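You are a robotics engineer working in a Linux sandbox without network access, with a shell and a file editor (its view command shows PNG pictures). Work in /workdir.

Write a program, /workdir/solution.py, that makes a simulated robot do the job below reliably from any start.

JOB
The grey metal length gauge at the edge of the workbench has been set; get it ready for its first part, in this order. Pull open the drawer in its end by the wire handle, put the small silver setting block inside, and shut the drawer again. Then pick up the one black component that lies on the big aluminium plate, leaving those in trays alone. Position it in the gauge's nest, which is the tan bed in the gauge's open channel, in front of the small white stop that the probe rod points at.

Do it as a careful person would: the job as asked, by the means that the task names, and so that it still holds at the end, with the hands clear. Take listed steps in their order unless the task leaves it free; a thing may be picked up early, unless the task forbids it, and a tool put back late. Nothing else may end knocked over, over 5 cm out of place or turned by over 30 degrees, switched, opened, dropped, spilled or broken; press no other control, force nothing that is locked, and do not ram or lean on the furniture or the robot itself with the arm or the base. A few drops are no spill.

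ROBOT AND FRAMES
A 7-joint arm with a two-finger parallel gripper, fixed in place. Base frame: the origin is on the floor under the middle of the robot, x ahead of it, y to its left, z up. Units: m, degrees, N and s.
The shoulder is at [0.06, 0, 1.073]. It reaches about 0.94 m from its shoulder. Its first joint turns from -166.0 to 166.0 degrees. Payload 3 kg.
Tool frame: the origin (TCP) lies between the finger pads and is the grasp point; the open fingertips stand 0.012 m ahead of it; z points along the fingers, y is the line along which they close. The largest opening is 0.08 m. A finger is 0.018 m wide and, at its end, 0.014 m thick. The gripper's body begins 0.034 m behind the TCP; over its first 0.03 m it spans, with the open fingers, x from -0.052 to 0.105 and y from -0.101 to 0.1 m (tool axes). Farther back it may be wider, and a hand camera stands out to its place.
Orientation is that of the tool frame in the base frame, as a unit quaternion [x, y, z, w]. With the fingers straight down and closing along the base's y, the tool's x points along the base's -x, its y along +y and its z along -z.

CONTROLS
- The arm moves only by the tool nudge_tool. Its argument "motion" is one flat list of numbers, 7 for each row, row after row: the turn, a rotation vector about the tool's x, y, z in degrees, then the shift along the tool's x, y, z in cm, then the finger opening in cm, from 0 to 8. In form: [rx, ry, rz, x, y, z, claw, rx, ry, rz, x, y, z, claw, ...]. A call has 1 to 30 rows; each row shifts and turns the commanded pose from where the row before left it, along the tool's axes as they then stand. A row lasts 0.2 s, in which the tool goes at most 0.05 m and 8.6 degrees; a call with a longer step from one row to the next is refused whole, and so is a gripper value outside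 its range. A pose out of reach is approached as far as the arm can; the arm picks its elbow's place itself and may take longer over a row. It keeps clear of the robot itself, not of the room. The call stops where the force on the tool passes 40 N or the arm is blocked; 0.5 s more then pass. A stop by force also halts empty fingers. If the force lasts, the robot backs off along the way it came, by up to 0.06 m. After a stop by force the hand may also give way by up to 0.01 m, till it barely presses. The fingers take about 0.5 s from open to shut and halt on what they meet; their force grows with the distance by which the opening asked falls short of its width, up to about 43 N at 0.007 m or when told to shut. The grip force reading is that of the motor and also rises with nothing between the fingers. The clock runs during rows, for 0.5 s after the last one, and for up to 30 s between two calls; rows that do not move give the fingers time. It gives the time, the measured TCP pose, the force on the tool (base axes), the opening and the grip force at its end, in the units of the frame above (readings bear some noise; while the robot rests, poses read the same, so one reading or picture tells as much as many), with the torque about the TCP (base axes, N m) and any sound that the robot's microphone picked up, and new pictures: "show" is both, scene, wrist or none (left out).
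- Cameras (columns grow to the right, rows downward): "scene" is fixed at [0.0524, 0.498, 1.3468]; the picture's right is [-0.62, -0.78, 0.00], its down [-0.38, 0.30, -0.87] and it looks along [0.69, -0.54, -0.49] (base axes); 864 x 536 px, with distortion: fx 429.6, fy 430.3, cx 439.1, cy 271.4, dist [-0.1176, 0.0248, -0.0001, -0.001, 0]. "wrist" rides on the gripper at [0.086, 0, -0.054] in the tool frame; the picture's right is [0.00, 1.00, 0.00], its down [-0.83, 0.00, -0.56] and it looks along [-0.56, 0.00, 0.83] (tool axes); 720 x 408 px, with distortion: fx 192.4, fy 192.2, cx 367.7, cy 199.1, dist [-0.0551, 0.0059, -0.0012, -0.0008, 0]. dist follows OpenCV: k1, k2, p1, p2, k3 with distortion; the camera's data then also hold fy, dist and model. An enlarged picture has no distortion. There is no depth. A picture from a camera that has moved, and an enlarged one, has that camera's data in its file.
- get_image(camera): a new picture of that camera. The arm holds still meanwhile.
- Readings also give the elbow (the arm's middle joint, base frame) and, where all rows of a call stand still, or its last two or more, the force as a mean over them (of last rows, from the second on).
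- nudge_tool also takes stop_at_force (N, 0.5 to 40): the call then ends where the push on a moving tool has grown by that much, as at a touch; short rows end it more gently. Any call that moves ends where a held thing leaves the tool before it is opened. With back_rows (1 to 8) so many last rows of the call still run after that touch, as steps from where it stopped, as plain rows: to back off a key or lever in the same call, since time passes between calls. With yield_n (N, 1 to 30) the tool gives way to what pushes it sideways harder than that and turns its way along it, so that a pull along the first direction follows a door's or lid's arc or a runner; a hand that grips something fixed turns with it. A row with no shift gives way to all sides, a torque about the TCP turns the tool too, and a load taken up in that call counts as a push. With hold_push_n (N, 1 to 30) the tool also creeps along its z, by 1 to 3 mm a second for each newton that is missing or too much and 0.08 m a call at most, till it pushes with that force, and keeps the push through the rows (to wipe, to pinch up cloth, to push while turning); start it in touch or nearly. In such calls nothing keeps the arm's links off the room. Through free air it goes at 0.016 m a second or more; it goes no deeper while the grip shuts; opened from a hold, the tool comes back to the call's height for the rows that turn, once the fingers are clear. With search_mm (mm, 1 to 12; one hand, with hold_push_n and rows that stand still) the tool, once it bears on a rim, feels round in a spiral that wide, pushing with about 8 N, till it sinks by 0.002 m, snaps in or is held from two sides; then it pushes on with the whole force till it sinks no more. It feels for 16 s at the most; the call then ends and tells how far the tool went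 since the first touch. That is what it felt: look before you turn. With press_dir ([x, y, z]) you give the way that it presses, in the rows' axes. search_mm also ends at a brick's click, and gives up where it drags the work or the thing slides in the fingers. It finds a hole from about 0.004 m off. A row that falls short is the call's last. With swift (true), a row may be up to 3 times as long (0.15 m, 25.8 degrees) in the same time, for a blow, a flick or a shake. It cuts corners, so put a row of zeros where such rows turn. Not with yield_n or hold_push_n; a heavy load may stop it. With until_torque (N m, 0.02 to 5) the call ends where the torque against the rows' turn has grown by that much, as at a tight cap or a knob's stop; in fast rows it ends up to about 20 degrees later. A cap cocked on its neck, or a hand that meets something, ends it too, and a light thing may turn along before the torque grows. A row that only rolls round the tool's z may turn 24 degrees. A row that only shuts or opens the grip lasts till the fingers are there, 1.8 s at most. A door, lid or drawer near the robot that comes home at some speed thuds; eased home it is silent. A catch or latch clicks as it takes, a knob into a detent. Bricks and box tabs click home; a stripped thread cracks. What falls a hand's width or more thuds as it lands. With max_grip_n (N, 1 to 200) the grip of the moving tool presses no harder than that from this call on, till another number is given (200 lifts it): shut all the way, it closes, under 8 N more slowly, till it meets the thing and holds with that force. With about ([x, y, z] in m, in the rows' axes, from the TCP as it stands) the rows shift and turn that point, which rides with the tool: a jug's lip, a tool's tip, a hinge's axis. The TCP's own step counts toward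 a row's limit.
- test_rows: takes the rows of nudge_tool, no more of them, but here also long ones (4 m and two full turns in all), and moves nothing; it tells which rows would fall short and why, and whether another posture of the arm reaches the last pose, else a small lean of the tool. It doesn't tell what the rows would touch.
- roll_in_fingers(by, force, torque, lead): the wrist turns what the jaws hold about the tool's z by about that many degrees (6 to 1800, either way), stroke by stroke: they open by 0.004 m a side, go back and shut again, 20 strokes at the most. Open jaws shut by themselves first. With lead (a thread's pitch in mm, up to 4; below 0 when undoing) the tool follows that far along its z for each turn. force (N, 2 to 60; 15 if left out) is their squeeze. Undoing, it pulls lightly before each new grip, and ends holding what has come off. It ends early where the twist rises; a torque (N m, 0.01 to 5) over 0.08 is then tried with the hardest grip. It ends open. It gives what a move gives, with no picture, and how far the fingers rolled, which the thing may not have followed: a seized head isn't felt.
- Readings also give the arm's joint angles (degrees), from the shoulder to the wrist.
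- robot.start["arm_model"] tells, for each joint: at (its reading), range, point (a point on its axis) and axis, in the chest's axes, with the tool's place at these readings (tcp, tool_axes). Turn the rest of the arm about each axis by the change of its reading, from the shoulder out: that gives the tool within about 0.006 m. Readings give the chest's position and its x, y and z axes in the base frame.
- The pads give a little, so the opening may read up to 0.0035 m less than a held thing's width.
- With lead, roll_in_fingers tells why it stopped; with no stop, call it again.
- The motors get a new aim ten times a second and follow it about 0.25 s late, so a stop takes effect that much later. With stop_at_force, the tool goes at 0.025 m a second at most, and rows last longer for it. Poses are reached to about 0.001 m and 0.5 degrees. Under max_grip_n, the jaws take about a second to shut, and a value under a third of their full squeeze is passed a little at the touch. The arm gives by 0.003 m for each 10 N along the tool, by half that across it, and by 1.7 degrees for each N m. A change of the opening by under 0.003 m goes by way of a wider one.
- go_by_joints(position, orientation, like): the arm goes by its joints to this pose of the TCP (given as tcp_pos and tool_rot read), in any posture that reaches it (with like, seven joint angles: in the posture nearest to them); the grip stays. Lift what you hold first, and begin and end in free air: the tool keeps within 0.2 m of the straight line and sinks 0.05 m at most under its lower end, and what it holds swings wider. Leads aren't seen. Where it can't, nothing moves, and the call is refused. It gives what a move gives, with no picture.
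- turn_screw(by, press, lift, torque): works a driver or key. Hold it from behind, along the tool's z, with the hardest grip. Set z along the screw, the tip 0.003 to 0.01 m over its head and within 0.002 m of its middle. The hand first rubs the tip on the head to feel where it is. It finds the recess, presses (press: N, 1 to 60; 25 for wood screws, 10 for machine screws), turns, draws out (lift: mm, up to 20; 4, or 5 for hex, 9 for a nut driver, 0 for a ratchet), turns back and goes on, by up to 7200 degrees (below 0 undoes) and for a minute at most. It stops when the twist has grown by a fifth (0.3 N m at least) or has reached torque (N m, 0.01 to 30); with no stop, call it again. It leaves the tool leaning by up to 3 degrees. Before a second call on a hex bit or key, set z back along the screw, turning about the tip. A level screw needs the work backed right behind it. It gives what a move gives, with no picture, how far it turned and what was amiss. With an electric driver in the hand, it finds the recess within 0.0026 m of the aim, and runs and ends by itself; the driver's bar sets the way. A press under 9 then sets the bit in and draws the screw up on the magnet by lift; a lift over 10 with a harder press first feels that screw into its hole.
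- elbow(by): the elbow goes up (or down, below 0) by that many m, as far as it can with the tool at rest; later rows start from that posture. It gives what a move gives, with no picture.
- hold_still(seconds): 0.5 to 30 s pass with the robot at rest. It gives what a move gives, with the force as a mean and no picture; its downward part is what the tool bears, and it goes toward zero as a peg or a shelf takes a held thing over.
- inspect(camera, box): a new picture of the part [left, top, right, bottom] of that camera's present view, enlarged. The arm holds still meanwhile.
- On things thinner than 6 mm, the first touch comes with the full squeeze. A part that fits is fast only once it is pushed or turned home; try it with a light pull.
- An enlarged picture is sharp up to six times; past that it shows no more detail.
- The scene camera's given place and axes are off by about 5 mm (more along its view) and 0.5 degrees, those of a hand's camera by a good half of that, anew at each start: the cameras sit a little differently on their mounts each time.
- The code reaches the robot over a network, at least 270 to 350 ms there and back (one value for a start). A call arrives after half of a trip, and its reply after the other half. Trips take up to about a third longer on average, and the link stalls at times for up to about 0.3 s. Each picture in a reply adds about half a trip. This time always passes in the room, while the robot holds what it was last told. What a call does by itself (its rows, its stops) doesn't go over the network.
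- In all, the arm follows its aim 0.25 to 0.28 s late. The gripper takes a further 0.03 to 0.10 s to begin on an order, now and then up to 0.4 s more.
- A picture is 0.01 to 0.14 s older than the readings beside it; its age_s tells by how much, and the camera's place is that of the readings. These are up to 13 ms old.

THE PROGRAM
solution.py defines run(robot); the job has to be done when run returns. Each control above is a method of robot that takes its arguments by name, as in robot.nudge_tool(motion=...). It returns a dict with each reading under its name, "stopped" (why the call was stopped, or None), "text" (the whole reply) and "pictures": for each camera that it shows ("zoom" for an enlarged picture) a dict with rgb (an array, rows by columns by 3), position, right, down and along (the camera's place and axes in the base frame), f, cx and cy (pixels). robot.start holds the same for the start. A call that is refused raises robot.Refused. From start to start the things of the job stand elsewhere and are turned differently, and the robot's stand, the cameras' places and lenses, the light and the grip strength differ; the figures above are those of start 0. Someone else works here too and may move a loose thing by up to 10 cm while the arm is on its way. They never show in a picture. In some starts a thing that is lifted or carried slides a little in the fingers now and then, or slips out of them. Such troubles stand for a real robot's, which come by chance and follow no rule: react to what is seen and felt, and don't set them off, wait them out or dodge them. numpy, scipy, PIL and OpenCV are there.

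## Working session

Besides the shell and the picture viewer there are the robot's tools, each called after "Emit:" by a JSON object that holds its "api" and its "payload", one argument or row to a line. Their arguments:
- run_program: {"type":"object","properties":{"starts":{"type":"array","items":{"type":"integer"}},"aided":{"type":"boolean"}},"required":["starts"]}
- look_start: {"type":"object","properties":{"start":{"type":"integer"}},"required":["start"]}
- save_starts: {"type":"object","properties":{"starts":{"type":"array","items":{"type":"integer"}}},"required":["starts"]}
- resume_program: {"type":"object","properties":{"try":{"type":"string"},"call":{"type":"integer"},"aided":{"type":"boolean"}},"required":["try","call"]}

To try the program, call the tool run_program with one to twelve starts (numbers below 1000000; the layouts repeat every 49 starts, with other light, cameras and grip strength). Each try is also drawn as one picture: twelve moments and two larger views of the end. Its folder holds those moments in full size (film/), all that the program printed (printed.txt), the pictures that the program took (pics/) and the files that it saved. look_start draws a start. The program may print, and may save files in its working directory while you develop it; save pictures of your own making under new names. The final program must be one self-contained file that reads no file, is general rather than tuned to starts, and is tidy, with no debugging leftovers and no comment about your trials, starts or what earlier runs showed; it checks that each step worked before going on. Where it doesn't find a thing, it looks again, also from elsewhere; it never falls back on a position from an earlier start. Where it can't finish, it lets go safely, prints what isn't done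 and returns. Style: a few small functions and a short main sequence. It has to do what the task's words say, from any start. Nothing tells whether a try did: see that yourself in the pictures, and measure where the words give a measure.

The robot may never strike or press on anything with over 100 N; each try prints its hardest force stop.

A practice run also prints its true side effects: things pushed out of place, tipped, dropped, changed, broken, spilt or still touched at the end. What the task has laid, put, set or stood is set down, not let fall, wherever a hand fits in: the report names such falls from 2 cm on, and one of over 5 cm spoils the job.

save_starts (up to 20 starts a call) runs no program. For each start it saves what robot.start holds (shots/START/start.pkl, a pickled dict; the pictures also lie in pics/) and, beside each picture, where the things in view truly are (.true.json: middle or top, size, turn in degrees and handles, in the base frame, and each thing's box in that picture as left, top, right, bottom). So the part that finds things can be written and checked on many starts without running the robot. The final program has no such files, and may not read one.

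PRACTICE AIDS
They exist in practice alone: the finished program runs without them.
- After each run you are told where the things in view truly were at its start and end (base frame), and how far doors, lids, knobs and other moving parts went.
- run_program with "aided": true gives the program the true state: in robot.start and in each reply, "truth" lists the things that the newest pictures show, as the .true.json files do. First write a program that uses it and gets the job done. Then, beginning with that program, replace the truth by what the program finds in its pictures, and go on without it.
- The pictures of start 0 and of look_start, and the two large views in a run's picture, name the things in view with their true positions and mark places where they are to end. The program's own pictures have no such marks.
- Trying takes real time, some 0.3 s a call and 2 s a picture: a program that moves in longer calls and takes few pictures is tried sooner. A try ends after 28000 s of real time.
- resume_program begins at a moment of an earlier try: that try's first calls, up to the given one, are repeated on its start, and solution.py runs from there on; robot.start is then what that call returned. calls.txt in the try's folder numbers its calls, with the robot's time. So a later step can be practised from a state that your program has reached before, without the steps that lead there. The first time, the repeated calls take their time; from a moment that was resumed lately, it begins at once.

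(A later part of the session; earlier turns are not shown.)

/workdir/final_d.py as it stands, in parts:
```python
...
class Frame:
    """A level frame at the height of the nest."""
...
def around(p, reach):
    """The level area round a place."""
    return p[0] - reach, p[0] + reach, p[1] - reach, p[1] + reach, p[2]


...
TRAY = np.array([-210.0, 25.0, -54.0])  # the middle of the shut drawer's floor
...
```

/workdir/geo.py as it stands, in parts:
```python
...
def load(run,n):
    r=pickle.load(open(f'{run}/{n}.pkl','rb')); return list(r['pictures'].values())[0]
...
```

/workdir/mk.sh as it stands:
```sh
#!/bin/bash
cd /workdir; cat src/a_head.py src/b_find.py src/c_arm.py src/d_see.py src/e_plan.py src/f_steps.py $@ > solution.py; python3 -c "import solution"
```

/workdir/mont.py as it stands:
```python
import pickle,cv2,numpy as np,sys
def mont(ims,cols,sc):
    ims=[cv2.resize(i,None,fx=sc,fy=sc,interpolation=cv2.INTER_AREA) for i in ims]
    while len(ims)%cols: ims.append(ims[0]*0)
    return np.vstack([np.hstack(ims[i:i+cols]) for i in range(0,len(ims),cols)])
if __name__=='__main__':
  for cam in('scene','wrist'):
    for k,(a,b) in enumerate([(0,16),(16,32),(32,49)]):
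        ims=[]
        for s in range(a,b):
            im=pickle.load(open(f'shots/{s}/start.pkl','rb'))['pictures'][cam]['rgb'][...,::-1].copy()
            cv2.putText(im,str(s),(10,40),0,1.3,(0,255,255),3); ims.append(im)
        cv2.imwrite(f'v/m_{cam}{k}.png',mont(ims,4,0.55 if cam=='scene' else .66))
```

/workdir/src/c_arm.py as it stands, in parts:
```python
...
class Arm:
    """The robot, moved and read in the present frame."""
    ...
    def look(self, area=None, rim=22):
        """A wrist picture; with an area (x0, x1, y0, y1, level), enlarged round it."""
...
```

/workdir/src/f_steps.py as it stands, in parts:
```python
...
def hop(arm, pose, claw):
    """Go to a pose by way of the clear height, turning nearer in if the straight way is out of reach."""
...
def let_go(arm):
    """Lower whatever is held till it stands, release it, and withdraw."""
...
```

Emit:
{"api": "resume_program", "payload": {
  "try": "062_start7019",
  "call": 30
}}

```text
start 7019: the program ran to its end; ended at 63 s after 0 calls; force stops 0; side effects: setting block tipped; setting block was let fall 4 cm into its place; picture: runs/064_start7019/film.png
truly, at the start (base frame, m): gauge drawer middle [0.193, -0.59, 0.79], slid to 0.0 (shut 0.0, open 0.15); setting block middle [0.258, -0.565, 0.837], turned -32.0 degrees; finished component middle [0.323, -0.877, 0.868], turned 89.0 degrees; gauge nest top [0.315, -0.746, 0.832], turned -45.0 degrees; nip button middle [-0.212, -0.519, 0.837], slid to -0.0 (shut 0.0, open 0.004); bench power switch middle [-0.249, -0.482, 0.84], turned to 90.0 degrees (shut 0.0, open 90.0); gauge button middle [-0.177, -0.554, 0.837], slid to -0.0 (shut 0.0, open 0.004); reset button middle [-0.142, -0.589, 0.837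], slid to -0.0 (shut 0.0, open 0.004); parts scale middle [-0.389, -0.389, 0.789], turned -45.0 degrees; ink pad middle [-0.308, -0.598, 0.788], turned -45.0 degrees; parts scale tare button middle [-0.411, -0.489, 0.799], slid to -0.0 (shut 0.0, open 0.002); raw component middle [-0.189, -0.702, 0.787], turned -42.0 degrees; finished component middle [0.081, -0.7, 0.824], turned -46.0 degrees
truly, at the end (base frame, m): gauge drawer middle [0.102, -0.5, 0.79], slid to 0.1283 (shut 0.0, open 0.15); setting block middle [0.085, -0.494, 0.792], turned -90.0 degrees; gauge drawer tray top [0.093, -0.49, 0.778], turned -45.0 degrees; finished component middle [0.323, -0.877, 0.868], turned 89.0 degrees; gauge nest top [0.315, -0.746, 0.832], turned -45.0 degrees; finished component middle [0.134, -0.693, 0.807], turned -45.0 degrees; finished component middle [0.134, -0.693, 0.824], turned -45.0 degrees; finished component middle [0.081, -0.7, 0.824], turned -46.0 degrees; finished component middle [0.104, -0.724, 0.824], turned -44.0 degrees; finished component middle [0.157, -0.716, 0.807], turned -44.0 degrees; finished component middle [0.05, -0.731, 0.824], turned -44.0 degrees; reset button middle [-0.142, -0.589, 0.837], slid to -0.0 (shut 0.0, open 0.004); finished component middle [0.127, -0.747, 0.824], turned -46.0 degrees; steel rod middle [0.273, -0.676, 0.836], turned -45.0 degrees; finished component middle [0.073, -0.754, 0.824], turned -47.0 degrees; gauge button middle [-0.177, -0.554, 0.837], slid to -0.0 (shut 0.0, open 0.004)
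truly, parts that move: gauge drawer slides from 0 (shut) to 150 (open) mm: 0 at the start, 0 to 129.7 on the way, 128.3 at the end; nip button slides from 0 (shut) to 4 (open) mm: -0 at the start, -0 to -0 on the way, -0 at the end; bench power switch turns from 0 (shut) to 90 (open) degrees: 90 at the start, 90 to 90 on the way, 90 at the end; gauge button slides from 0 (shut) to 4 (open) mm: -0 at the start, -0 to -0 on the way, -0 at the end; reset button slides from 0 (shut) to 4 (open) mm: -0 at the start, -0 to -0 on the way, -0 at the end; parts scale tare button slides from 0 (shut) to 2 (open) mm: -0 at the start, -0 to -0 on the way, -0 at the end; gauge probe slides from 0 (shut) to 36 (open) mm: -0 at the start, -0 to -0 on the way, -0 at the end
[-3.396e+02  2.430e+01 -1.260e+01  2.000e-01  5.000e-01  1.000e-01]
t: 63.2
tcp_pos: [0.092, -0.4887, 0.8194]
tool_rot: [0.381, 0.925, -0.001, 0.004]
contact_force: [0.2, -0.3, -0.7]
torque: [0.0, -0.01, 0.0]
gripper_width: 0.0
finger_force: 16.3
joint angles: [-104.2, 18.8, 16.1, 139.0, -12.2, 23.1, -32.8]
elbow: [0.0405, -0.1786, 1.3446]
joints allow a turn about the tool's z of: [200.0, -210.0]
chest position: [-0.0001, -0.0001, 1.0731]
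chest axes: [[1.0, 0.0, 0.0], [0.0, 1.0, 0.0], [0.0, 0.0, 1.0]]
stopped in row 9: the held thing left the tool; the commanded pose is now the measured one
```

```bash
cd /workdir && ./mk.sh && md5sum solution.py final_d.py
```

```text
d8e41dbe5e1e2726d5c90fb7485c1dd2  solution.py
d8e41dbe5e1e2726d5c90fb7485c1dd2  final_d.py
```

```bash
cd /workdir; sed -n 45,115p src/d_see.py; cat src/x_dropb.py
```

```text
        seen = [landmarks(View(pic, Frame(*x[:3]), x[3:]), leeway) for pic in pics]
        x = least_squares(lambda x: np.r_[misses(x).ravel(), x[3:6] / 10, x[6:]], x, loss='cauchy', f_scale=scale).x
    return Frame(*x[:3]), x[3:], int((np.abs(misses(x)).reshape(-1, 2).max(1) < .8).sum())


# gap: how far over its foot the fingertips hold it; sure: the outline's score from which it counts as seen
Thing = namedtuple('Thing', 'name length width height gap dark sure')
Spot = namedtuple('Spot', 'foot yaw score')
BLOCK = Thing('setting block', 26, 20, 9, 4, False, .6)
COMPONENT = Thing('component', 25.5, 23.5, 6, 1.2, True, .53)


def around(p, reach):
    """The level area round a place."""
    return p[0] - reach, p[0] + reach, p[1] - reach, p[1] + reach, p[2]


def best_outline(view, light, thing, area, step, yaws):
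    """The place in an area (x0, x1, y0, y1, level) where the thing's four edges show best."""
    x0, x1, y0, y1, level = area
    rim = 20
    plane = grid(x0 - rim, x1 + rim, y0 - rim, y1 + rim, level, step)
    low, top = (flatten(view, light, plane + z * UP) for z in (0, thing.height))
    if thing.dark:
        low, top = (cv2.morphologyEx(f, cv2.MORPH_OPEN, np.uint8(disc(3.2 / step) > .5)) for f in (low, top))
    window, inner = grid(-rim, rim, -rim, rim, 0, step), (slice(int(rim / step), -int(rim / step)),) * 2
    best = Spot(None, 0, -1)
    for yaw in yaws:
        score = 0
        for side in range(4):
            out, along = turn('z', yaw + 90 * side).as_matrix().T[:2]
            depth, span = (thing.width, thing.length) if side % 2 else (thing.length, thing.width)
            u = (window @ out - depth / 2) / (.3 + .8 * step)
            kernel = u * np.exp(-u * u / 2) * (np.abs(window @ along) < span / 2 - 1)
            kernel = np.where(u > 0, kernel / kernel[u > 0].sum(), kernel / -kernel[u < 0].sum())
            edge = cv2.filter2D(top if thing.dark else -top, -1, kernel)
            if thing.dark:  # a side that faces the camera is as dark as the top, and shows the foot's edge
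                edge = np.where((view.eye - plane) @ out > depth / 2, cv2.filter2D(low, -1, kernel), edge)
            score = score + np.sqrt(np.clip(edge[inner], 0, 1)) / 4
        if score.max() > best.score:
            best = Spot(plane[inner].reshape(-1, 3)[score.argmax()], yaw, score.max())
    return best


def tabs(view, light, foot, yaw):
    """How clearly the component's three bright tabs, 7 mm apart, show at the end that faces this way."""
    end = grid(7, 14, -10.5, 10.5, COMPONENT.height, .5)
    flat = flatten(view, light, foot + end @ turn('z', yaw).as_matrix().T)
    wave = np.exp(2j * np.pi * end[:, 0, 1] / 7) * np.hanning(len(end))
    return np.abs(wave @ cv2.blur(flat - flat.mean(0), (4, 1))).max()


def locate(view, thing, area):
    """Where the thing lies in the area, with the heading of its length; None if it isn't there."""
    light, warm = view.tones()
    foot, yaw, score = best_outline(view, light, thing, area, 1, np.arange(0, 180, 6))
    if score < thing.sure:
        return None
    if thing is COMPONENT:
        yaw = max(yaw + np.arange(0, 360, 90), key=lambda yaw: tabs(view, light, foot, yaw))
    if foot[2] == CHANNEL[4]:  # on the tan bed, colour tells the black sides from the shadows of the rails
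        light = (light + 3 * warm) / 2
    return best_outline(view, light, thing, around(foot, 3), .25, yaw + np.arange(-8, 9))


def bed_middle(view):
    """How far to the side of its reckoned place the nest's tan bed shows."""
    plane = grid(-48, 42, -27, 27, 0, .1)
    warmth = np.median(flatten(view, view.tones()[1], plane), axis=1)
    y = plane[warmth > (warmth.max() + warmth.min()) / 2, 0, 1]
    return (y.min() + y.max()) / 2 if y.size and abs(np.ptp(y) - 46) < 2 else 0

import random
def _run(robot):
    arm = Arm(robot)
    find_gauge(arm)
    out = open_drawer(arm)
    rnd = random.Random(int(abs(robot.start['pictures']['scene']['position'][0]) * 1e6))
    X = rnd.uniform(-292, -272)
    global plan_block
    pb = plan_block
    def once(arm, spot, tray):
        m = pb(arm, spot, tray); w = m.way[:2] + [np.r_[X, m.way[1][1:]]]
        return m._replace(way=w)
    spot = search(arm, BLOCK, [(COVER, over_cover(0))])
    m = once(arm, spot, np.array([-340, 25, -54])); come_down(arm, m); carry(arm, BLOCK, m)
    log('DROP', X, 'w', arm.width()); print('DROP', X); arm.fingers(34); arm.rise()
    tray = np.array([-210 - out, 25, -54])
    try:
        print(search(arm, BLOCK, [(around(tray, 52), [tray[0] + 40, 25, 100, 0, 0, 0]), (COVER, over_cover(0))]))
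    except NotDone as e: print(e)
```

```bash
cd /workdir && cat > src/x_rep.py <<'E'

def _run(robot):
    arm = Arm(robot); arm.frame = Frame(315, -746, -45); arm.claw = 0
    let_go(arm)
    tray = TRAY - [129, 0, 0]
    for heading in (0, 90, 180, -90):
        hop(arm, np.r_[tray[:2], 45, heading, 0, 0], claw=80)
        arm.look(around(tray, 40))
E
./mk.sh src/dbg.py src/x_rep.py
```

```text
(no output)
```

Emit:
{"api": "resume_program", "payload": {
  "try": "062_start7019",
  "call": 30
}}

```text
start 7019: the program crashed; ended at 70 s after 5 calls; force stops 0; side effects: setting block tipped; setting block was let fall 4 cm into its place; picture: runs/065_start7019/film.png
truly, at the start (base frame, m): gauge drawer middle [0.193, -0.59, 0.79], slid to 0.0 (shut 0.0, open 0.15); setting block middle [0.258, -0.565, 0.837], turned -32.0 degrees; finished component middle [0.323, -0.877, 0.868], turned 89.0 degrees; gauge nest top [0.315, -0.746, 0.832], turned -45.0 degrees; nip button middle [-0.212, -0.519, 0.837], slid to -0.0 (shut 0.0, open 0.004); bench power switch middle [-0.249, -0.482, 0.84], turned to 90.0 degrees (shut 0.0, open 90.0); gauge button middle [-0.177, -0.554, 0.837], slid to -0.0 (shut 0.0, open 0.004); reset button middle [-0.142, -0.589, 0.837], slid to -0.0 (shut 0.0, open 0.004); parts scale middle [-0.389, -0.389, 0.789], turned -45.0 degrees; ink pad middle [-0.308, -0.598, 0.788], turned -45.0 degrees; parts scale tare button middle [-0.411, -0.489, 0.799], slid to -0.0 (shut 0.0, open 0.002); raw component middle [-0.189, -0.702, 0.787], turned -42.0 degrees; finished component middle [0.081, -0.7, 0.824], turned -46.0 degrees
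truly, at the end (base frame, m): gauge drawer middle [0.102, -0.5, 0.79], slid to 0.1283 (shut 0.0, open 0.15); setting block middle [0.085, -0.494, 0.792], turned -90.0 degrees; gauge drawer tray top [0.093, -0.49, 0.778], turned -45.0 degrees; finished component middle [0.323, -0.877, 0.868], turned 89.0 degrees; gauge nest top [0.315, -0.746, 0.832], turned -45.0 degrees; finished component middle [0.134, -0.693, 0.824], turned -45.0 degrees; finished component middle [0.081, -0.7, 0.824], turned -46.0 degrees; finished component middle [0.134, -0.693, 0.807], turned -45.0 degrees; finished component middle [0.104, -0.724, 0.824], turned -44.0 degrees; finished component middle [0.157, -0.716, 0.807], turned -44.0 degrees; finished component middle [0.05, -0.731, 0.824], turned -44.0 degrees; reset button middle [-0.142, -0.589, 0.837], slid to -0.0 (shut 0.0, open 0.004); steel rod middle [0.273, -0.676, 0.836], turned -45.0 degrees; finished component middle [0.127, -0.747, 0.824], turned -46.0 degrees; finished component middle [0.073, -0.754, 0.824], turned -47.0 degrees; gauge button middle [-0.177, -0.554, 0.837], slid to -0.0 (shut 0.0, open 0.004)
truly, parts that move: gauge drawer slides from 0 (shut) to 150 (open) mm: 0 at the start, 0 to 128.3 on the way, 128.3 at the end; nip button slides from 0 (shut) to 4 (open) mm: -0 at the start, -0 to -0 on the way, -0 at the end; bench power switch turns from 0 (shut) to 90 (open) degrees: 90 at the start, 90 to 90 on the way, 90 at the end; gauge button slides from 0 (shut) to 4 (open) mm: -0 at the start, -0 to -0 on the way, -0 at the end; reset button slides from 0 (shut) to 4 (open) mm: -0 at the start, -0 to -0 on the way, -0 at the end; parts scale tare button slides from 0 (shut) to 2 (open) mm: -0 at the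 start, -0 to -0 on the way, -0 at the end
Traceback (most recent call last):
  File "solution.py", line 786, in run
    globals()["_run"](Spy(robot))
    ~~~~~~~~~~~~~~~~~^^^^^^^^^^^^
  File "solution.py", line 822, in _run
    arm.look(around(tray, 40))
    ~~~~~~~~^^^^^^^^^^^^^^^^^^
  File "solution.py", line 247, in look
    camera, (x0, x1, y0, y1, level) = self.camera(), area
                                      ~~~~~~~~~~~^^
  File "solution.py", line 237, in camera
    pic = dict(start['pictures']['wrist'])
               ~~~~~~~~~~~~~~~~~^^^^^^^^^
KeyError: 'wrist'
```

```bash
cd /workdir && ./mk.sh; d=$(ls -d runs/*_start7019 | tail -1); echo $d; python3 - $d <<'E'
import cv2,glob,sys,pickle,numpy as np
from mont import mont
ims=[cv2.imdecode(pickle.load(open(f,'rb'))['png'],1)[...,::-1] for f in sorted(glob.glob(sys.argv[1]+'/p0*.pkl'))]
print([i.shape for i in ims])
cv2.imwrite('v/a.png',mont([cv2.resize(i,(720,408)) for i in ims],2,.9))
E
```

```text
runs/065_start7019
[]Traceback (most recent call last):
  File "<stdin>", line 5, in <module>
  File "/workdir/mont.py", line 5, in mont
    return np.vstack([np.hstack(ims[i:i+cols]) for i in range(0,len(ims),cols)])
           ~~~~~~~~~^^^^^^^^^^^^^^^^^^^^^^^^^^^^^^^^^^^^^^^^^^^^^^^^^^^^^^^^^^^^
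    return _nx.concatenate(arrs, 0, dtype=dtype, casting=casting)
           ~~~~~~~~~~~~~~~^^^^^^^^^^^^^^^^^^^^^^^^^^^^^^^^^^^^^^^
ValueError: need at least one array to concatenate
```

View /workdir/v/a.png

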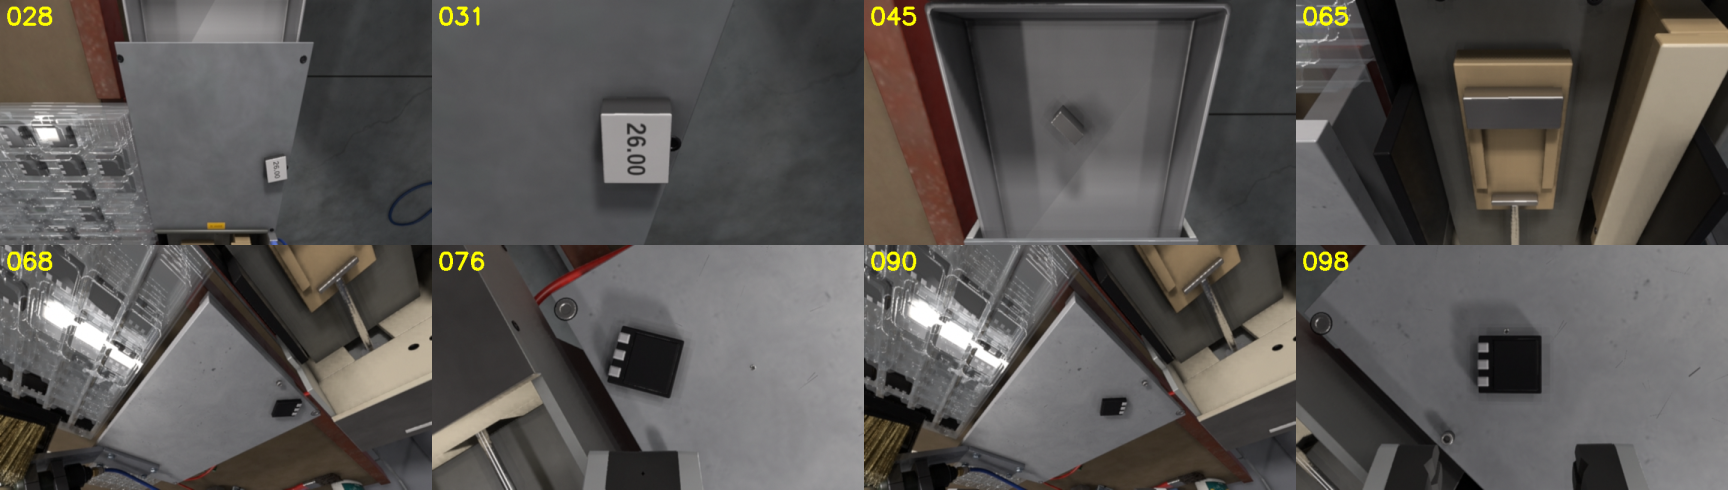

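```bash
cd /workdir && ls && md5sum solution.py final_d.py && wc -l solution.py src/*.py && cat mk.sh
```

```text
ba.py
ba2.py
ba3.py
base.py
dev.py
ex1.py
ex2.py
ex3.py
ex4.py
ex5.py
ex6.py
final_a.py
final_b.py
final_c.py
final_d.py
fine.pkl
geo.py
kin.py
lg.py
mc3.npy
mc4.txt
mk.sh
mont.py
pics
reach.py
reach2.py
reach3.py
runs
shots
show.py
sm.py
solution.py
src
src_v1
src_v2
src_v3
src_v4
src_v5
start0
stat1.py
t_6055.py
t_all.py
t_ba.py
t_bed.py
t_cal.py
t_ch.py
t_coarse.py
t_drag.py
t_drag2.py
t_far.py
t_far2.py
t_far3.py
t_fine.py
t_fine2.py
t_h2.py
t_h3.py
t_hard.py
t_hose.py
t_loc.py
t_mc.py
t_mc2.py
t_mc3.py
t_mc4.py
t_nip.py
t_place.py
t_plan.py
t_plan2.py
t_pole.py
t_rect.py
t_starts.py
t_tab.py
t_tray.py
t_tri.py
t_x.py
t_yaw.py
tab.py
truth.py
v
v_ch.py
v_drop.py
v_nip.py
v_pr.py
d8e41dbe5e1e2726d5c90fb7485c1dd2  solution.py
d8e41dbe5e1e2726d5c90fb7485c1dd2  final_d.py
  740 solution.py
  100 src/a_head.py
   44 src/b_find.py
  110 src/c_arm.py
  115 src/d_see.py
   74 src/dbg.py
  155 src/e_plan.py
  216 src/f_steps.py
    3 src/x_blk.py
   17 src/x_collect.py
   23 src/x_drop.py
   20 src/x_dropb.py
   27 src/x_edge.py
   18 src/x_far.py
    9 src/x_nip.py
   20 src/x_out.py
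    5 src/x_post.py
   15 src/x_re.py
    8 src/x_rep.py
   13 src/x_test.py
 1732 total
#!/bin/bash
cd /workdir; cat src/a_head.py src/b_find.py src/c_arm.py src/d_see.py src/e_plan.py src/f_steps.py $@ > solution.py; python3 -c "import solution"
```

```bash
cd /workdir && cat solution.py | sed -n 1,400p
```

```text
"""Get the length gauge ready: setting block into its drawer, black component into its nest.

Lengths are in mm.  Once the gauge is found, everything is in its frame: the origin is the middle of
the nest's bed, x runs from the drawer toward the probe, y away from the bench, z up.
"""
from collections import namedtuple
from itertools import chain, product

import cv2
import numpy as np
from scipy.ndimage import map_coordinates
from scipy.optimize import least_squares
from scipy.spatial.transform import Rotation as Rot

NEST_HEIGHT = 832.0
CLEAR = 165.0  # from this height up the hand is clear of everything on the bench
UP = np.array([0.0, 0.0, 1.0])


class NotDone(Exception):
    """A step could not be completed."""


# ---- Poses, frames and cameras ----

def turn(axis, degrees):
    return Rot.from_euler(axis, degrees, degrees=True)


def tool(pose):
    """Orientation of a pose [x, y, z, heading, pitch, roll].  The fingers point down with the camera
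    behind them; pitch leans them toward the heading, roll to the left of it."""
    return turn('ZYX', pose[3:] * [1, -1, 1]) * turn('y', 180)


def moved(pose, shift):
    return pose + np.r_[shift, 0, 0, 0]


def backed(pose, distance):
    """The pose drawn back along the fingers."""
    return moved(pose, tool(pose).apply([0, 0, -distance]))


def raised(pose, z):
    return moved(pose, (z - pose[2]) * UP)


class Frame:
    """A level frame at the height of the nest."""

    def __init__(self, x=0.0, y=0.0, yaw=0.0):
        self.origin, self.yaw, self.R = np.array([x, y, NEST_HEIGHT]), yaw, turn('z', yaw)

    def to_base(self, p):
        return self.R.apply(p) + self.origin

    def from_base(self, p):
        return self.R.inv().apply(p - self.origin)


class View:
    """A picture and its camera in a frame; `mount` is the camera's shift and turn on its holder."""

    def __init__(self, pic, frame, mount=np.zeros(6)):
        axes = np.c_[pic['right'], pic['down'], pic['along']]
        self.pic, self.rgb = pic, pic['rgb']
        self.eye = frame.from_base(1000 * np.array(pic['position']) + axes @ mount[:3])
        self.axes = frame.R.as_matrix().T @ axes @ Rot.from_rotvec(mount[3:], degrees=True).as_matrix()
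        self.f, self.c = np.array([pic['f'], pic.get('fy', pic['f'])]), np.array([pic['cx'], pic['cy']])
        self.dist = np.array(pic.get('dist', np.zeros(5)), float)

    def project(self, p):
        q = (np.asarray(p, float) - self.eye) @ self.axes
        x, y = np.moveaxis(q[..., :2] / np.maximum(q[..., 2:], 1.0), -1, 0)
        k1, k2, p1, p2, _ = self.dist
        r2 = np.minimum(x * x + y * y, 6.0)
        s = 1 + k1 * r2 + k2 * r2 * r2 + 2 * (p1 * y + p2 * x)
        return np.stack([x * s + p2 * r2, y * s + p1 * r2], -1) * self.f + self.c

    def hit(self, uv, z):
        """Where the ray through a pixel meets the level z."""
        xy = cv2.undistortPoints(((np.array(uv) - self.c) / self.f).reshape(1, 1, 2), np.eye(3), self.dist)
        ray = self.axes @ np.r_[xy.ravel(), 1]
        return self.eye + ray * (z - self.eye[2]) / min(ray[2], -1e-3)

    def sample(self, image, p):
        """Values of a one-channel image at points of the scene; nan outside the picture."""
        return map_coordinates(image, np.moveaxis(self.project(p), -1, 0)[::-1], order=1, cval=np.nan)

    def tones(self, blur=0.7):
        """Log brightness and log red-to-blue ratio."""
        rgb = cv2.GaussianBlur(self.rgb.astype(np.float32), (0, 0), blur) + 8
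        return np.log(rgb.mean(2)), np.log(rgb[..., 0] / rgb[..., 2])


def grid(x0, x1, y0, y1, z, step):
    """Points over a level area."""
    x, y = np.meshgrid(np.arange(x0, x1 + 1e-6, step), np.arange(y0, y1 + 1e-6, step))
    return np.stack([x, y, np.full(x.shape, float(z))], -1)


# ---- Spotting the gauge ----

STICKER = np.array([-86.0, 25.6, 1.0])  # the yellow label on the gauge's cover
# Patches of the gauge: x0, x1, y0, y1, z, then brightness and warmth against those of its cover.
LOOKS = [(-265, -190, -45, 95, 1, 0, 0), (-180, -105, -45, 95, 1, 0, 0), (-100, -88, -45, 0, 1, 0, 0),
         (-100, -88, 50, 90, 1, 0, 0), (-18, 18, -14, 14, 0, -.05, .45), (-55, 45, 52, 62, 20, .2, .25),
         (-55, 45, 28, 36, -8, -.6, .1), (-68, -57, -35, 35, -8, -.6, .1), (-20, 55, 72, 75, 42, -1.3, .1),
         (-25, 50, -52, -47, 30, -1.3, .1), (-25, 130, -180, -85, 33, .1, 0), (-25, 130, -290, -190, 33, .1, 0),
         (120, 160, -45, 80, 70, -.5, .05), (-260, -90, 125, 145, 1, -.45, 0), (-335, -312, 0, 95, 1, -.45, .1)]


def correlation(values, model):
    """Row-wise correlation with the model, skipping what is unseen and scaled down for it."""
    seen = np.isfinite(values)
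    n = np.maximum(seen.sum(-1, keepdims=True), 1)
    a, b = (np.where(seen, v - np.where(seen, v, 0).sum(-1, keepdims=True) / n, 0) for v in (values, model))
    return (a * b).sum(-1) / np.sqrt((a * a).sum(-1) * (b * b).sum(-1) + 1e-6) * np.sqrt(seen.mean(-1))


def spot_gauge(pic):
    """Score and rough frame of the gauge: each yellow spot is tried as its sticker, at every heading."""
    view = View(pic, Frame())
    light, warm = view.tones()
    yellow = warm - cv2.medianBlur(np.clip(warm * 60 + 100, 0, 255).astype(np.uint8), 31) / 60 + 100 / 60
    rows, cols = np.nonzero((yellow == cv2.dilate(yellow, np.ones((9, 9)))) & (yellow > .2) & (light > 3.4))
    points = np.array([(x, y, z) for x0, x1, y0, y1, z, *_ in LOOKS
                       for x, y in product(np.linspace(x0, x1, 4), np.linspace(y0, y1, 4))]) - STICKER
    model = np.repeat(np.array(LOOKS)[:, 5:], 16, 0)
    yaws = np.arange(0, 360, 3.0)
    fans = np.einsum('aij,nj->ani', turn('z', yaws[:, None]).as_matrix(), points)
    best = 0.0, None
    for i in np.argsort(-yellow[rows, cols])[:150]:
        patch = yellow[max(rows[i] - 12, 0):rows[i] + 13, max(cols[i] - 12, 0):cols[i] + 13]
        v, u = np.nonzero(patch > .6 * yellow[rows[i], cols[i]])
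        spot = view.hit((max(cols[i] - 12, 0) + u.mean(), max(rows[i] - 12, 0) + v.mean()), STICKER[2])
        if not 250 < np.hypot(*spot[:2]) < 1000:
            continue
        score = sum(correlation(view.sample(im, fans + spot), m) for im, m in zip((light, warm), model.T)) / 2
        k = np.argmax(score)
        if score[k] > best[0]:
            best = score[k], Frame(*(spot - turn('z', yaws[k]).apply(STICKER))[:2], yaws[k])
    return best


# ---- Moving the arm ----

def rows_along(path, claw):
    """The rows that take the tool from each pose of a path to the next."""
    return np.array([np.r_[(tool(a).inv() * tool(b)).as_rotvec(degrees=True), tool(a).inv().apply((b - a)[:3]) / 10,
                           claw / 10] for a, b in zip(path, path[1:])])


class Arm:
    """The robot, moved and read in the present frame."""

    def __init__(self, robot):
        self.robot, self.reply = robot, robot.start
        self.frame, self.mount, self.claw = Frame(), np.zeros(6), 80.0
        self.slack = np.zeros(3)  # how far the commanded place lies from the measured one

    def shoulder(self):
        start = self.robot.start
        return self.frame.from_base(1000 * np.add(start['chest position'], start['arm_model']['point'][1]))

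    def bearing(self, p):
        """The heading from the shoulder to a place."""
        x, y, _ = p[:3] - self.shoulder()
        return np.degrees(np.arctan2(y, x))

    def unwound(self, pose):
        """The pose with its heading counted within the range of the last joint."""
        low = self.bearing(pose) - 135
        return np.r_[pose[:3], low + (pose[3] - low) % 360, pose[4:]]

    def drawn_in(self, pose, radius=680):
        """The pose brought toward the shoulder, to where the hand can take any lean."""
        outward = (pose[:3] - self.shoulder()) * [1, 1, 0]
        return moved(pose, outward * min(radius / np.linalg.norm(outward) - 1, 0))

    def pose(self):
        R = self.frame.R.inv() * Rot.from_quat(self.reply['tool_rot']) * turn('y', 180)
        p = self.frame.from_base(1000 * np.array(self.reply['tcp_pos']))
        return self.unwound(np.r_[p, R.as_euler('ZYX', degrees=True) * [1, -1, 1]])

    def width(self):
        return 1000 * self.reply['gripper_width']

    def go(self, *poses, claw=None, step=35.0, **options):
        """Move along straight lines from pose to pose; tells whether the move ran to its end.
        A pose given twice is paused at, so that its corner is not cut."""
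        self.claw = self.claw if claw is None else claw
        path = [moved(self.pose(), self.slack)]
        for pose in map(self.unwound, poses):
            change = pose - path[-1]
            count = 1 + int(max(np.linalg.norm(change[:3]) / step, np.abs(change[3:]).sum() / 8))
            path += list(np.linspace(path[-1], pose, count + 1)[1:])
        rows = rows_along(path, self.claw)
        for i in range(0, len(rows), 30):
            self.reply = self.robot.nudge_tool(motion=rows[i:i + 30].ravel().tolist(), **options)
            if self.reply['stopped']:
                break
        miss = (path[-1] - self.pose())[:3]
        arrived = not self.reply['stopped'] and np.linalg.norm(miss) < 8
        self.slack = .7 * np.clip(miss, -2, 2) * arrived
        return arrived

    def can_go(self, *poses):
        """Whether the arm would get from pose to pose; nothing moves."""
        ends = [self.pose(), *map(self.unwound, poses)]
        path = ends[:1] + [pose for a, b in zip(ends, ends[1:]) for pose in ((a + b) / 2, b)]
        return not self.robot.test_rows(motion=rows_along(path, self.claw).ravel().tolist()).get('would fall short')

    def travel(self, *poses, **options):
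        """Go to one pose after another, each of which has to be reached."""
        for pose in poses:
            if not self.go(pose, **options):
                raise NotDone(f'the arm did not get through ({self.reply["stopped"] or "out of reach"})')

    def touch(self, pose, force=3):
        """Creep toward a pose; tells whether something was met on the way."""
        self.go(pose, step=1, stop_at_force=force)
        return bool(self.reply['stopped'])

    def fingers(self, claw, force=200):
        self.claw = claw
        self.reply = self.robot.nudge_tool(motion=[0, 0, 0, 0, 0, 0, claw / 10] * 3, max_grip_n=force)

    def rise(self):
        if self.pose()[2] < CLEAR - 10:
            self.go(raised(self.pose(), CLEAR))

    def camera(self):
        """The wrist camera where it is now, without a new picture."""
        start = self.robot.start
        pic = dict(start['pictures']['wrist'])
        since = Rot.from_quat(self.reply['tool_rot']) * Rot.from_quat(start['tool_rot']).inv()
        pic['position'] = self.reply['tcp_pos'] + since.apply(np.subtract(pic['position'], start['tcp_pos']))
        pic.update({axis: since.apply(np.array(pic[axis])) for axis in ('right', 'down', 'along')})
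        return View(pic, self.frame, self.mount)

    def look(self, area=None, rim=22):
        """A wrist picture; with an area (x0, x1, y0, y1, level), enlarged round it."""
        if area is None:
            return View(self.robot.get_image(camera='wrist')['pictures']['wrist'], self.frame, self.mount)
        camera, (x0, x1, y0, y1, level) = self.camera(), area
        size = np.array(camera.rgb.shape[1::-1])
        corners = list(product((x0 - rim, x1 + rim), (y0 - rim, y1 + rim), (level, level + 9)))
        uv = np.clip(camera.project(corners), 0, size)
        half = size * np.clip((np.ptp(uv, axis=0) / size).max(), 1 / 6, 1) / 2
        centre = np.clip((uv.min(0) + uv.max(0)) / 2, half, size - half)
        box = np.r_[centre - half, centre + half].round().astype(int).tolist()
        return View(self.robot.inspect(camera='wrist', box=box)['pictures']['zoom'], self.frame, self.mount)


# ---- Measuring in close pictures ----

SCREWS = np.array([[-78.4, 97.3, 1], [-166.9, 99.7, 1], [-263.5, 96.8, 1], [-264.2, -53.2, 1]])  # on the cover


def flatten(view, image, plane):
    """The picture laid onto a grid of points, with its middle tone where it shows nothing."""
    flat = view.sample(image, plane)
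    return np.nan_to_num(flat, nan=np.nanmedian(flat) if np.isfinite(flat).any() else 0).astype(np.float32)


def disc(radius):
    x = np.arange(-int(radius) - 1, int(radius) + 2)
    return np.clip(radius + .5 - np.hypot(x, x[:, None]), 0, 1).astype(np.float32)


def landmarks(view, leeway):
    """The sticker and the cover's screws, as pairs of known place and pixel."""
    light, warm = view.tones()
    found, step = [], .25
    for mark in [STICKER, *SCREWS]:
        plane = mark + grid(-28, 28, -28, 28, 0, step)
        if mark is STICKER:
            flat = flatten(view, warm, plane)
            strength = cv2.blur(np.minimum(flat - np.median(flat), .7), (int(10 / step) + 1, int(22 / step) + 1))
        else:
            dark = cv2.morphologyEx(flatten(view, light, plane), cv2.MORPH_BLACKHAT, np.uint8(disc(5 / step) > .5))
            strength = cv2.filter2D(dark, -1, disc(3.3 / step) / disc(3.3 / step).sum())
        strength = cv2.GaussianBlur(strength, (0, 0), .7 / step) * (np.linalg.norm(plane - mark, axis=2) < leeway)
        if strength.max() > .15:
            found.append((mark, view.project(plane.reshape(-1, 3)[strength.argmax()])))
    return found


def survey(pics, frame):
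    """The gauge's frame and the camera's mount that best explain the landmarks, and how many fit."""
    def misses(x):
        views = [View(pic, Frame(*x[:3]), x[3:]) for pic in pics]
        return np.array([(view.hit(uv, mark[2]) - mark)[:2] for view, marks in zip(views, seen) for mark, uv in marks])

    x = np.r_[frame.origin[:2], frame.yaw, np.zeros(6)]
    for leeway, scale in ((14, 3), (6, 1), (2.5, .4)):
        seen = [landmarks(View(pic, Frame(*x[:3]), x[3:]), leeway) for pic in pics]
        x = least_squares(lambda x: np.r_[misses(x).ravel(), x[3:6] / 10, x[6:]], x, loss='cauchy', f_scale=scale).x
    return Frame(*x[:3]), x[3:], int((np.abs(misses(x)).reshape(-1, 2).max(1) < .8).sum())


# gap: how far over its foot the fingertips hold it; sure: the outline's score from which it counts as seen
Thing = namedtuple('Thing', 'name length width height gap dark sure')
Spot = namedtuple('Spot', 'foot yaw score')
BLOCK = Thing('setting block', 26, 20, 9, 4, False, .6)
COMPONENT = Thing('component', 25.5, 23.5, 6, 1.2, True, .53)


def around(p, reach):
    """The level area round a place."""
    return p[0] - reach, p[0] + reach, p[1] - reach, p[1] + reach, p[2]


def best_outline(view, light, thing, area, step, yaws):
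    """The place in an area (x0, x1, y0, y1, level) where the thing's four edges show best."""
    x0, x1, y0, y1, level = area
    rim = 20
    plane = grid(x0 - rim, x1 + rim, y0 - rim, y1 + rim, level, step)
    low, top = (flatten(view, light, plane + z * UP) for z in (0, thing.height))
    if thing.dark:
        low, top = (cv2.morphologyEx(f, cv2.MORPH_OPEN, np.uint8(disc(3.2 / step) > .5)) for f in (low, top))
    window, inner = grid(-rim, rim, -rim, rim, 0, step), (slice(int(rim / step), -int(rim / step)),) * 2
    best = Spot(None, 0, -1)
    for yaw in yaws:
        score = 0
        for side in range(4):
            out, along = turn('z', yaw + 90 * side).as_matrix().T[:2]
            depth, span = (thing.width, thing.length) if side % 2 else (thing.length, thing.width)
            u = (window @ out - depth / 2) / (.3 + .8 * step)
            kernel = u * np.exp(-u * u / 2) * (np.abs(window @ along) < span / 2 - 1)
            kernel = np.where(u > 0, kernel / kernel[u > 0].sum(), kernel / -kernel[u < 0].sum())
            edge = cv2.filter2D(top if thing.dark else -top, -1, kernel)
            if thing.dark:  # a side that faces the camera is as dark as the top, and shows the foot's edge
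                edge = np.where((view.eye - plane) @ out > depth / 2, cv2.filter2D(low, -1, kernel), edge)
            score = score + np.sqrt(np.clip(edge[inner], 0, 1)) / 4
        if score.max() > best.score:
            best = Spot(plane[inner].reshape(-1, 3)[score.argmax()], yaw, score.max())
    return best


def tabs(view, light, foot, yaw):
    """How clearly the component's three bright tabs, 7 mm apart, show at the end that faces this way."""
    end = grid(7, 14, -10.5, 10.5, COMPONENT.height, .5)
    flat = flatten(view, light, foot + end @ turn('z', yaw).as_matrix().T)
    wave = np.exp(2j * np.pi * end[:, 0, 1] / 7) * np.hanning(len(end))
    return np.abs(wave @ cv2.blur(flat - flat.mean(0), (4, 1))).max()


def locate(view, thing, area):
    """Where the thing lies in the area, with the heading of its length; None if it isn't there."""
    light, warm = view.tones()
    foot, yaw, score = best_outline(view, light, thing, area, 1, np.arange(0, 180, 6))
    if score < thing.sure:
        return None
    if thing is COMPONENT:
        yaw = max(yaw + np.arange(0, 360, 90), key=lambda yaw: tabs(view, light, foot, yaw))
    if foot[2] == CHANNEL[4]:  # on the tan bed, colour tells the black sides from the shadows of the rails
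        light = (light + 3 * warm) / 2
    return best_outline(view, light, thing, around(foot, 3), .25, yaw + np.arange(-8, 9))


def bed_middle(view):
    """How far to the side of its reckoned place the nest's tan bed shows."""
    plane = grid(-48, 42, -27, 27, 0, .1)
    warmth = np.median(flatten(view, view.tones()[1], plane), axis=1)
    y = plane[warmth > (warmth.max() + warmth.min()) / 2, 0, 1]
    return (y.min() + y.max()) / 2 if y.size and abs(np.ptp(y) - 46) < 2 else 0


# ---- Planning grasps ----

# Level areas x0, x1, y0, y1, z.
COVER, PLATE, CHANNEL = (-272, -88, -52, 102, 1), (-35, 145, -298, -72, 33), (-50, 45, -36, 36, 0)
TRAY = np.array([-210.0, 25.0, -54.0])  # the middle of the shut drawer's floor
RAILS = np.array([0.0, 0.0, 3.0])  # the nest, at the height of the side rails on which the fingertips land
CORNER = np.array([-12.0, -100.0, 33.0])  # the part of the plate that is easiest to reach
# What stands round the work, as boxes x0, x1, y0, y1, top.
OBSTACLES = np.array([
    (-278, -75, -55, 104, 1), (-82, -76, -52, 92, 7),                   # cover and its rod
    (-39, -24, -20, 20, 8), (29, 111, -12, 12, 7), (-67, 55, 45, 68, 21),  # stop, probe, bar in the channel
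    (-29, 66, 70, 77, 48), (-34, 61, -56, -43, 34),                     # black walls
    (59, 113, -56, -50, 66), (59, 113, 83, 90, 66), (111, 200, -56, 90, 71),  # grey walls and tower
    (-40, 147, -365, -67, 33), (58, 66, -77, -69, 38),                  # plate and its screw
    (-28, 70, -345, -305, 48), (-130, -27, -420, -305, 135), (-30, -8, -350, -324, 80),  # nipper, bracket, fitting
    (-10, 45, -380, -324, 68), (45, 85, -380, -333, 69), (85, 200, -420, -342, 69),  # hose
    (-180, -95, -400, -280, 108), (-225, -45, -300, -57, 15)])          # bristles, trays
# Points on the hand's body, wrist and camera, in the tool's frame.
BODY = np.array([(s * x, y, z) for y in np.linspace(-101, 101, 35) for s in (1, -1)
                 for x, z in ((5, -34), (16, -34), (23, -55), (31, -100))]
                + [(55 * np.cos(a), 55 * np.sin(a), -125) for a in np.arange(16) * np.pi / 8]
                + [(x, y, z) for y in (-16, -8, 0, 8, 16)
                   for x, z in ((-52, -41), (-52, -64), (73, -65), (85, -56), (97, -48), (106, -61))])
UPPER_ARM, FOREARM, WRIST_BACK, WRIST_ASIDE = 326.6, 392.8, 207.0, 88.0
# Which side of a thing the hand faces, its turn against that side, its lean, how far it stays short of the
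# thing's middle, and how much wider than the thing it opens.
Grasp = namedtuple('Grasp', 'quarter twist pitch roll shift spare')
# Where the fingertips come down, their opening, and the poses that follow.
Move = namedtuple('Move', 'pose claw way')
```

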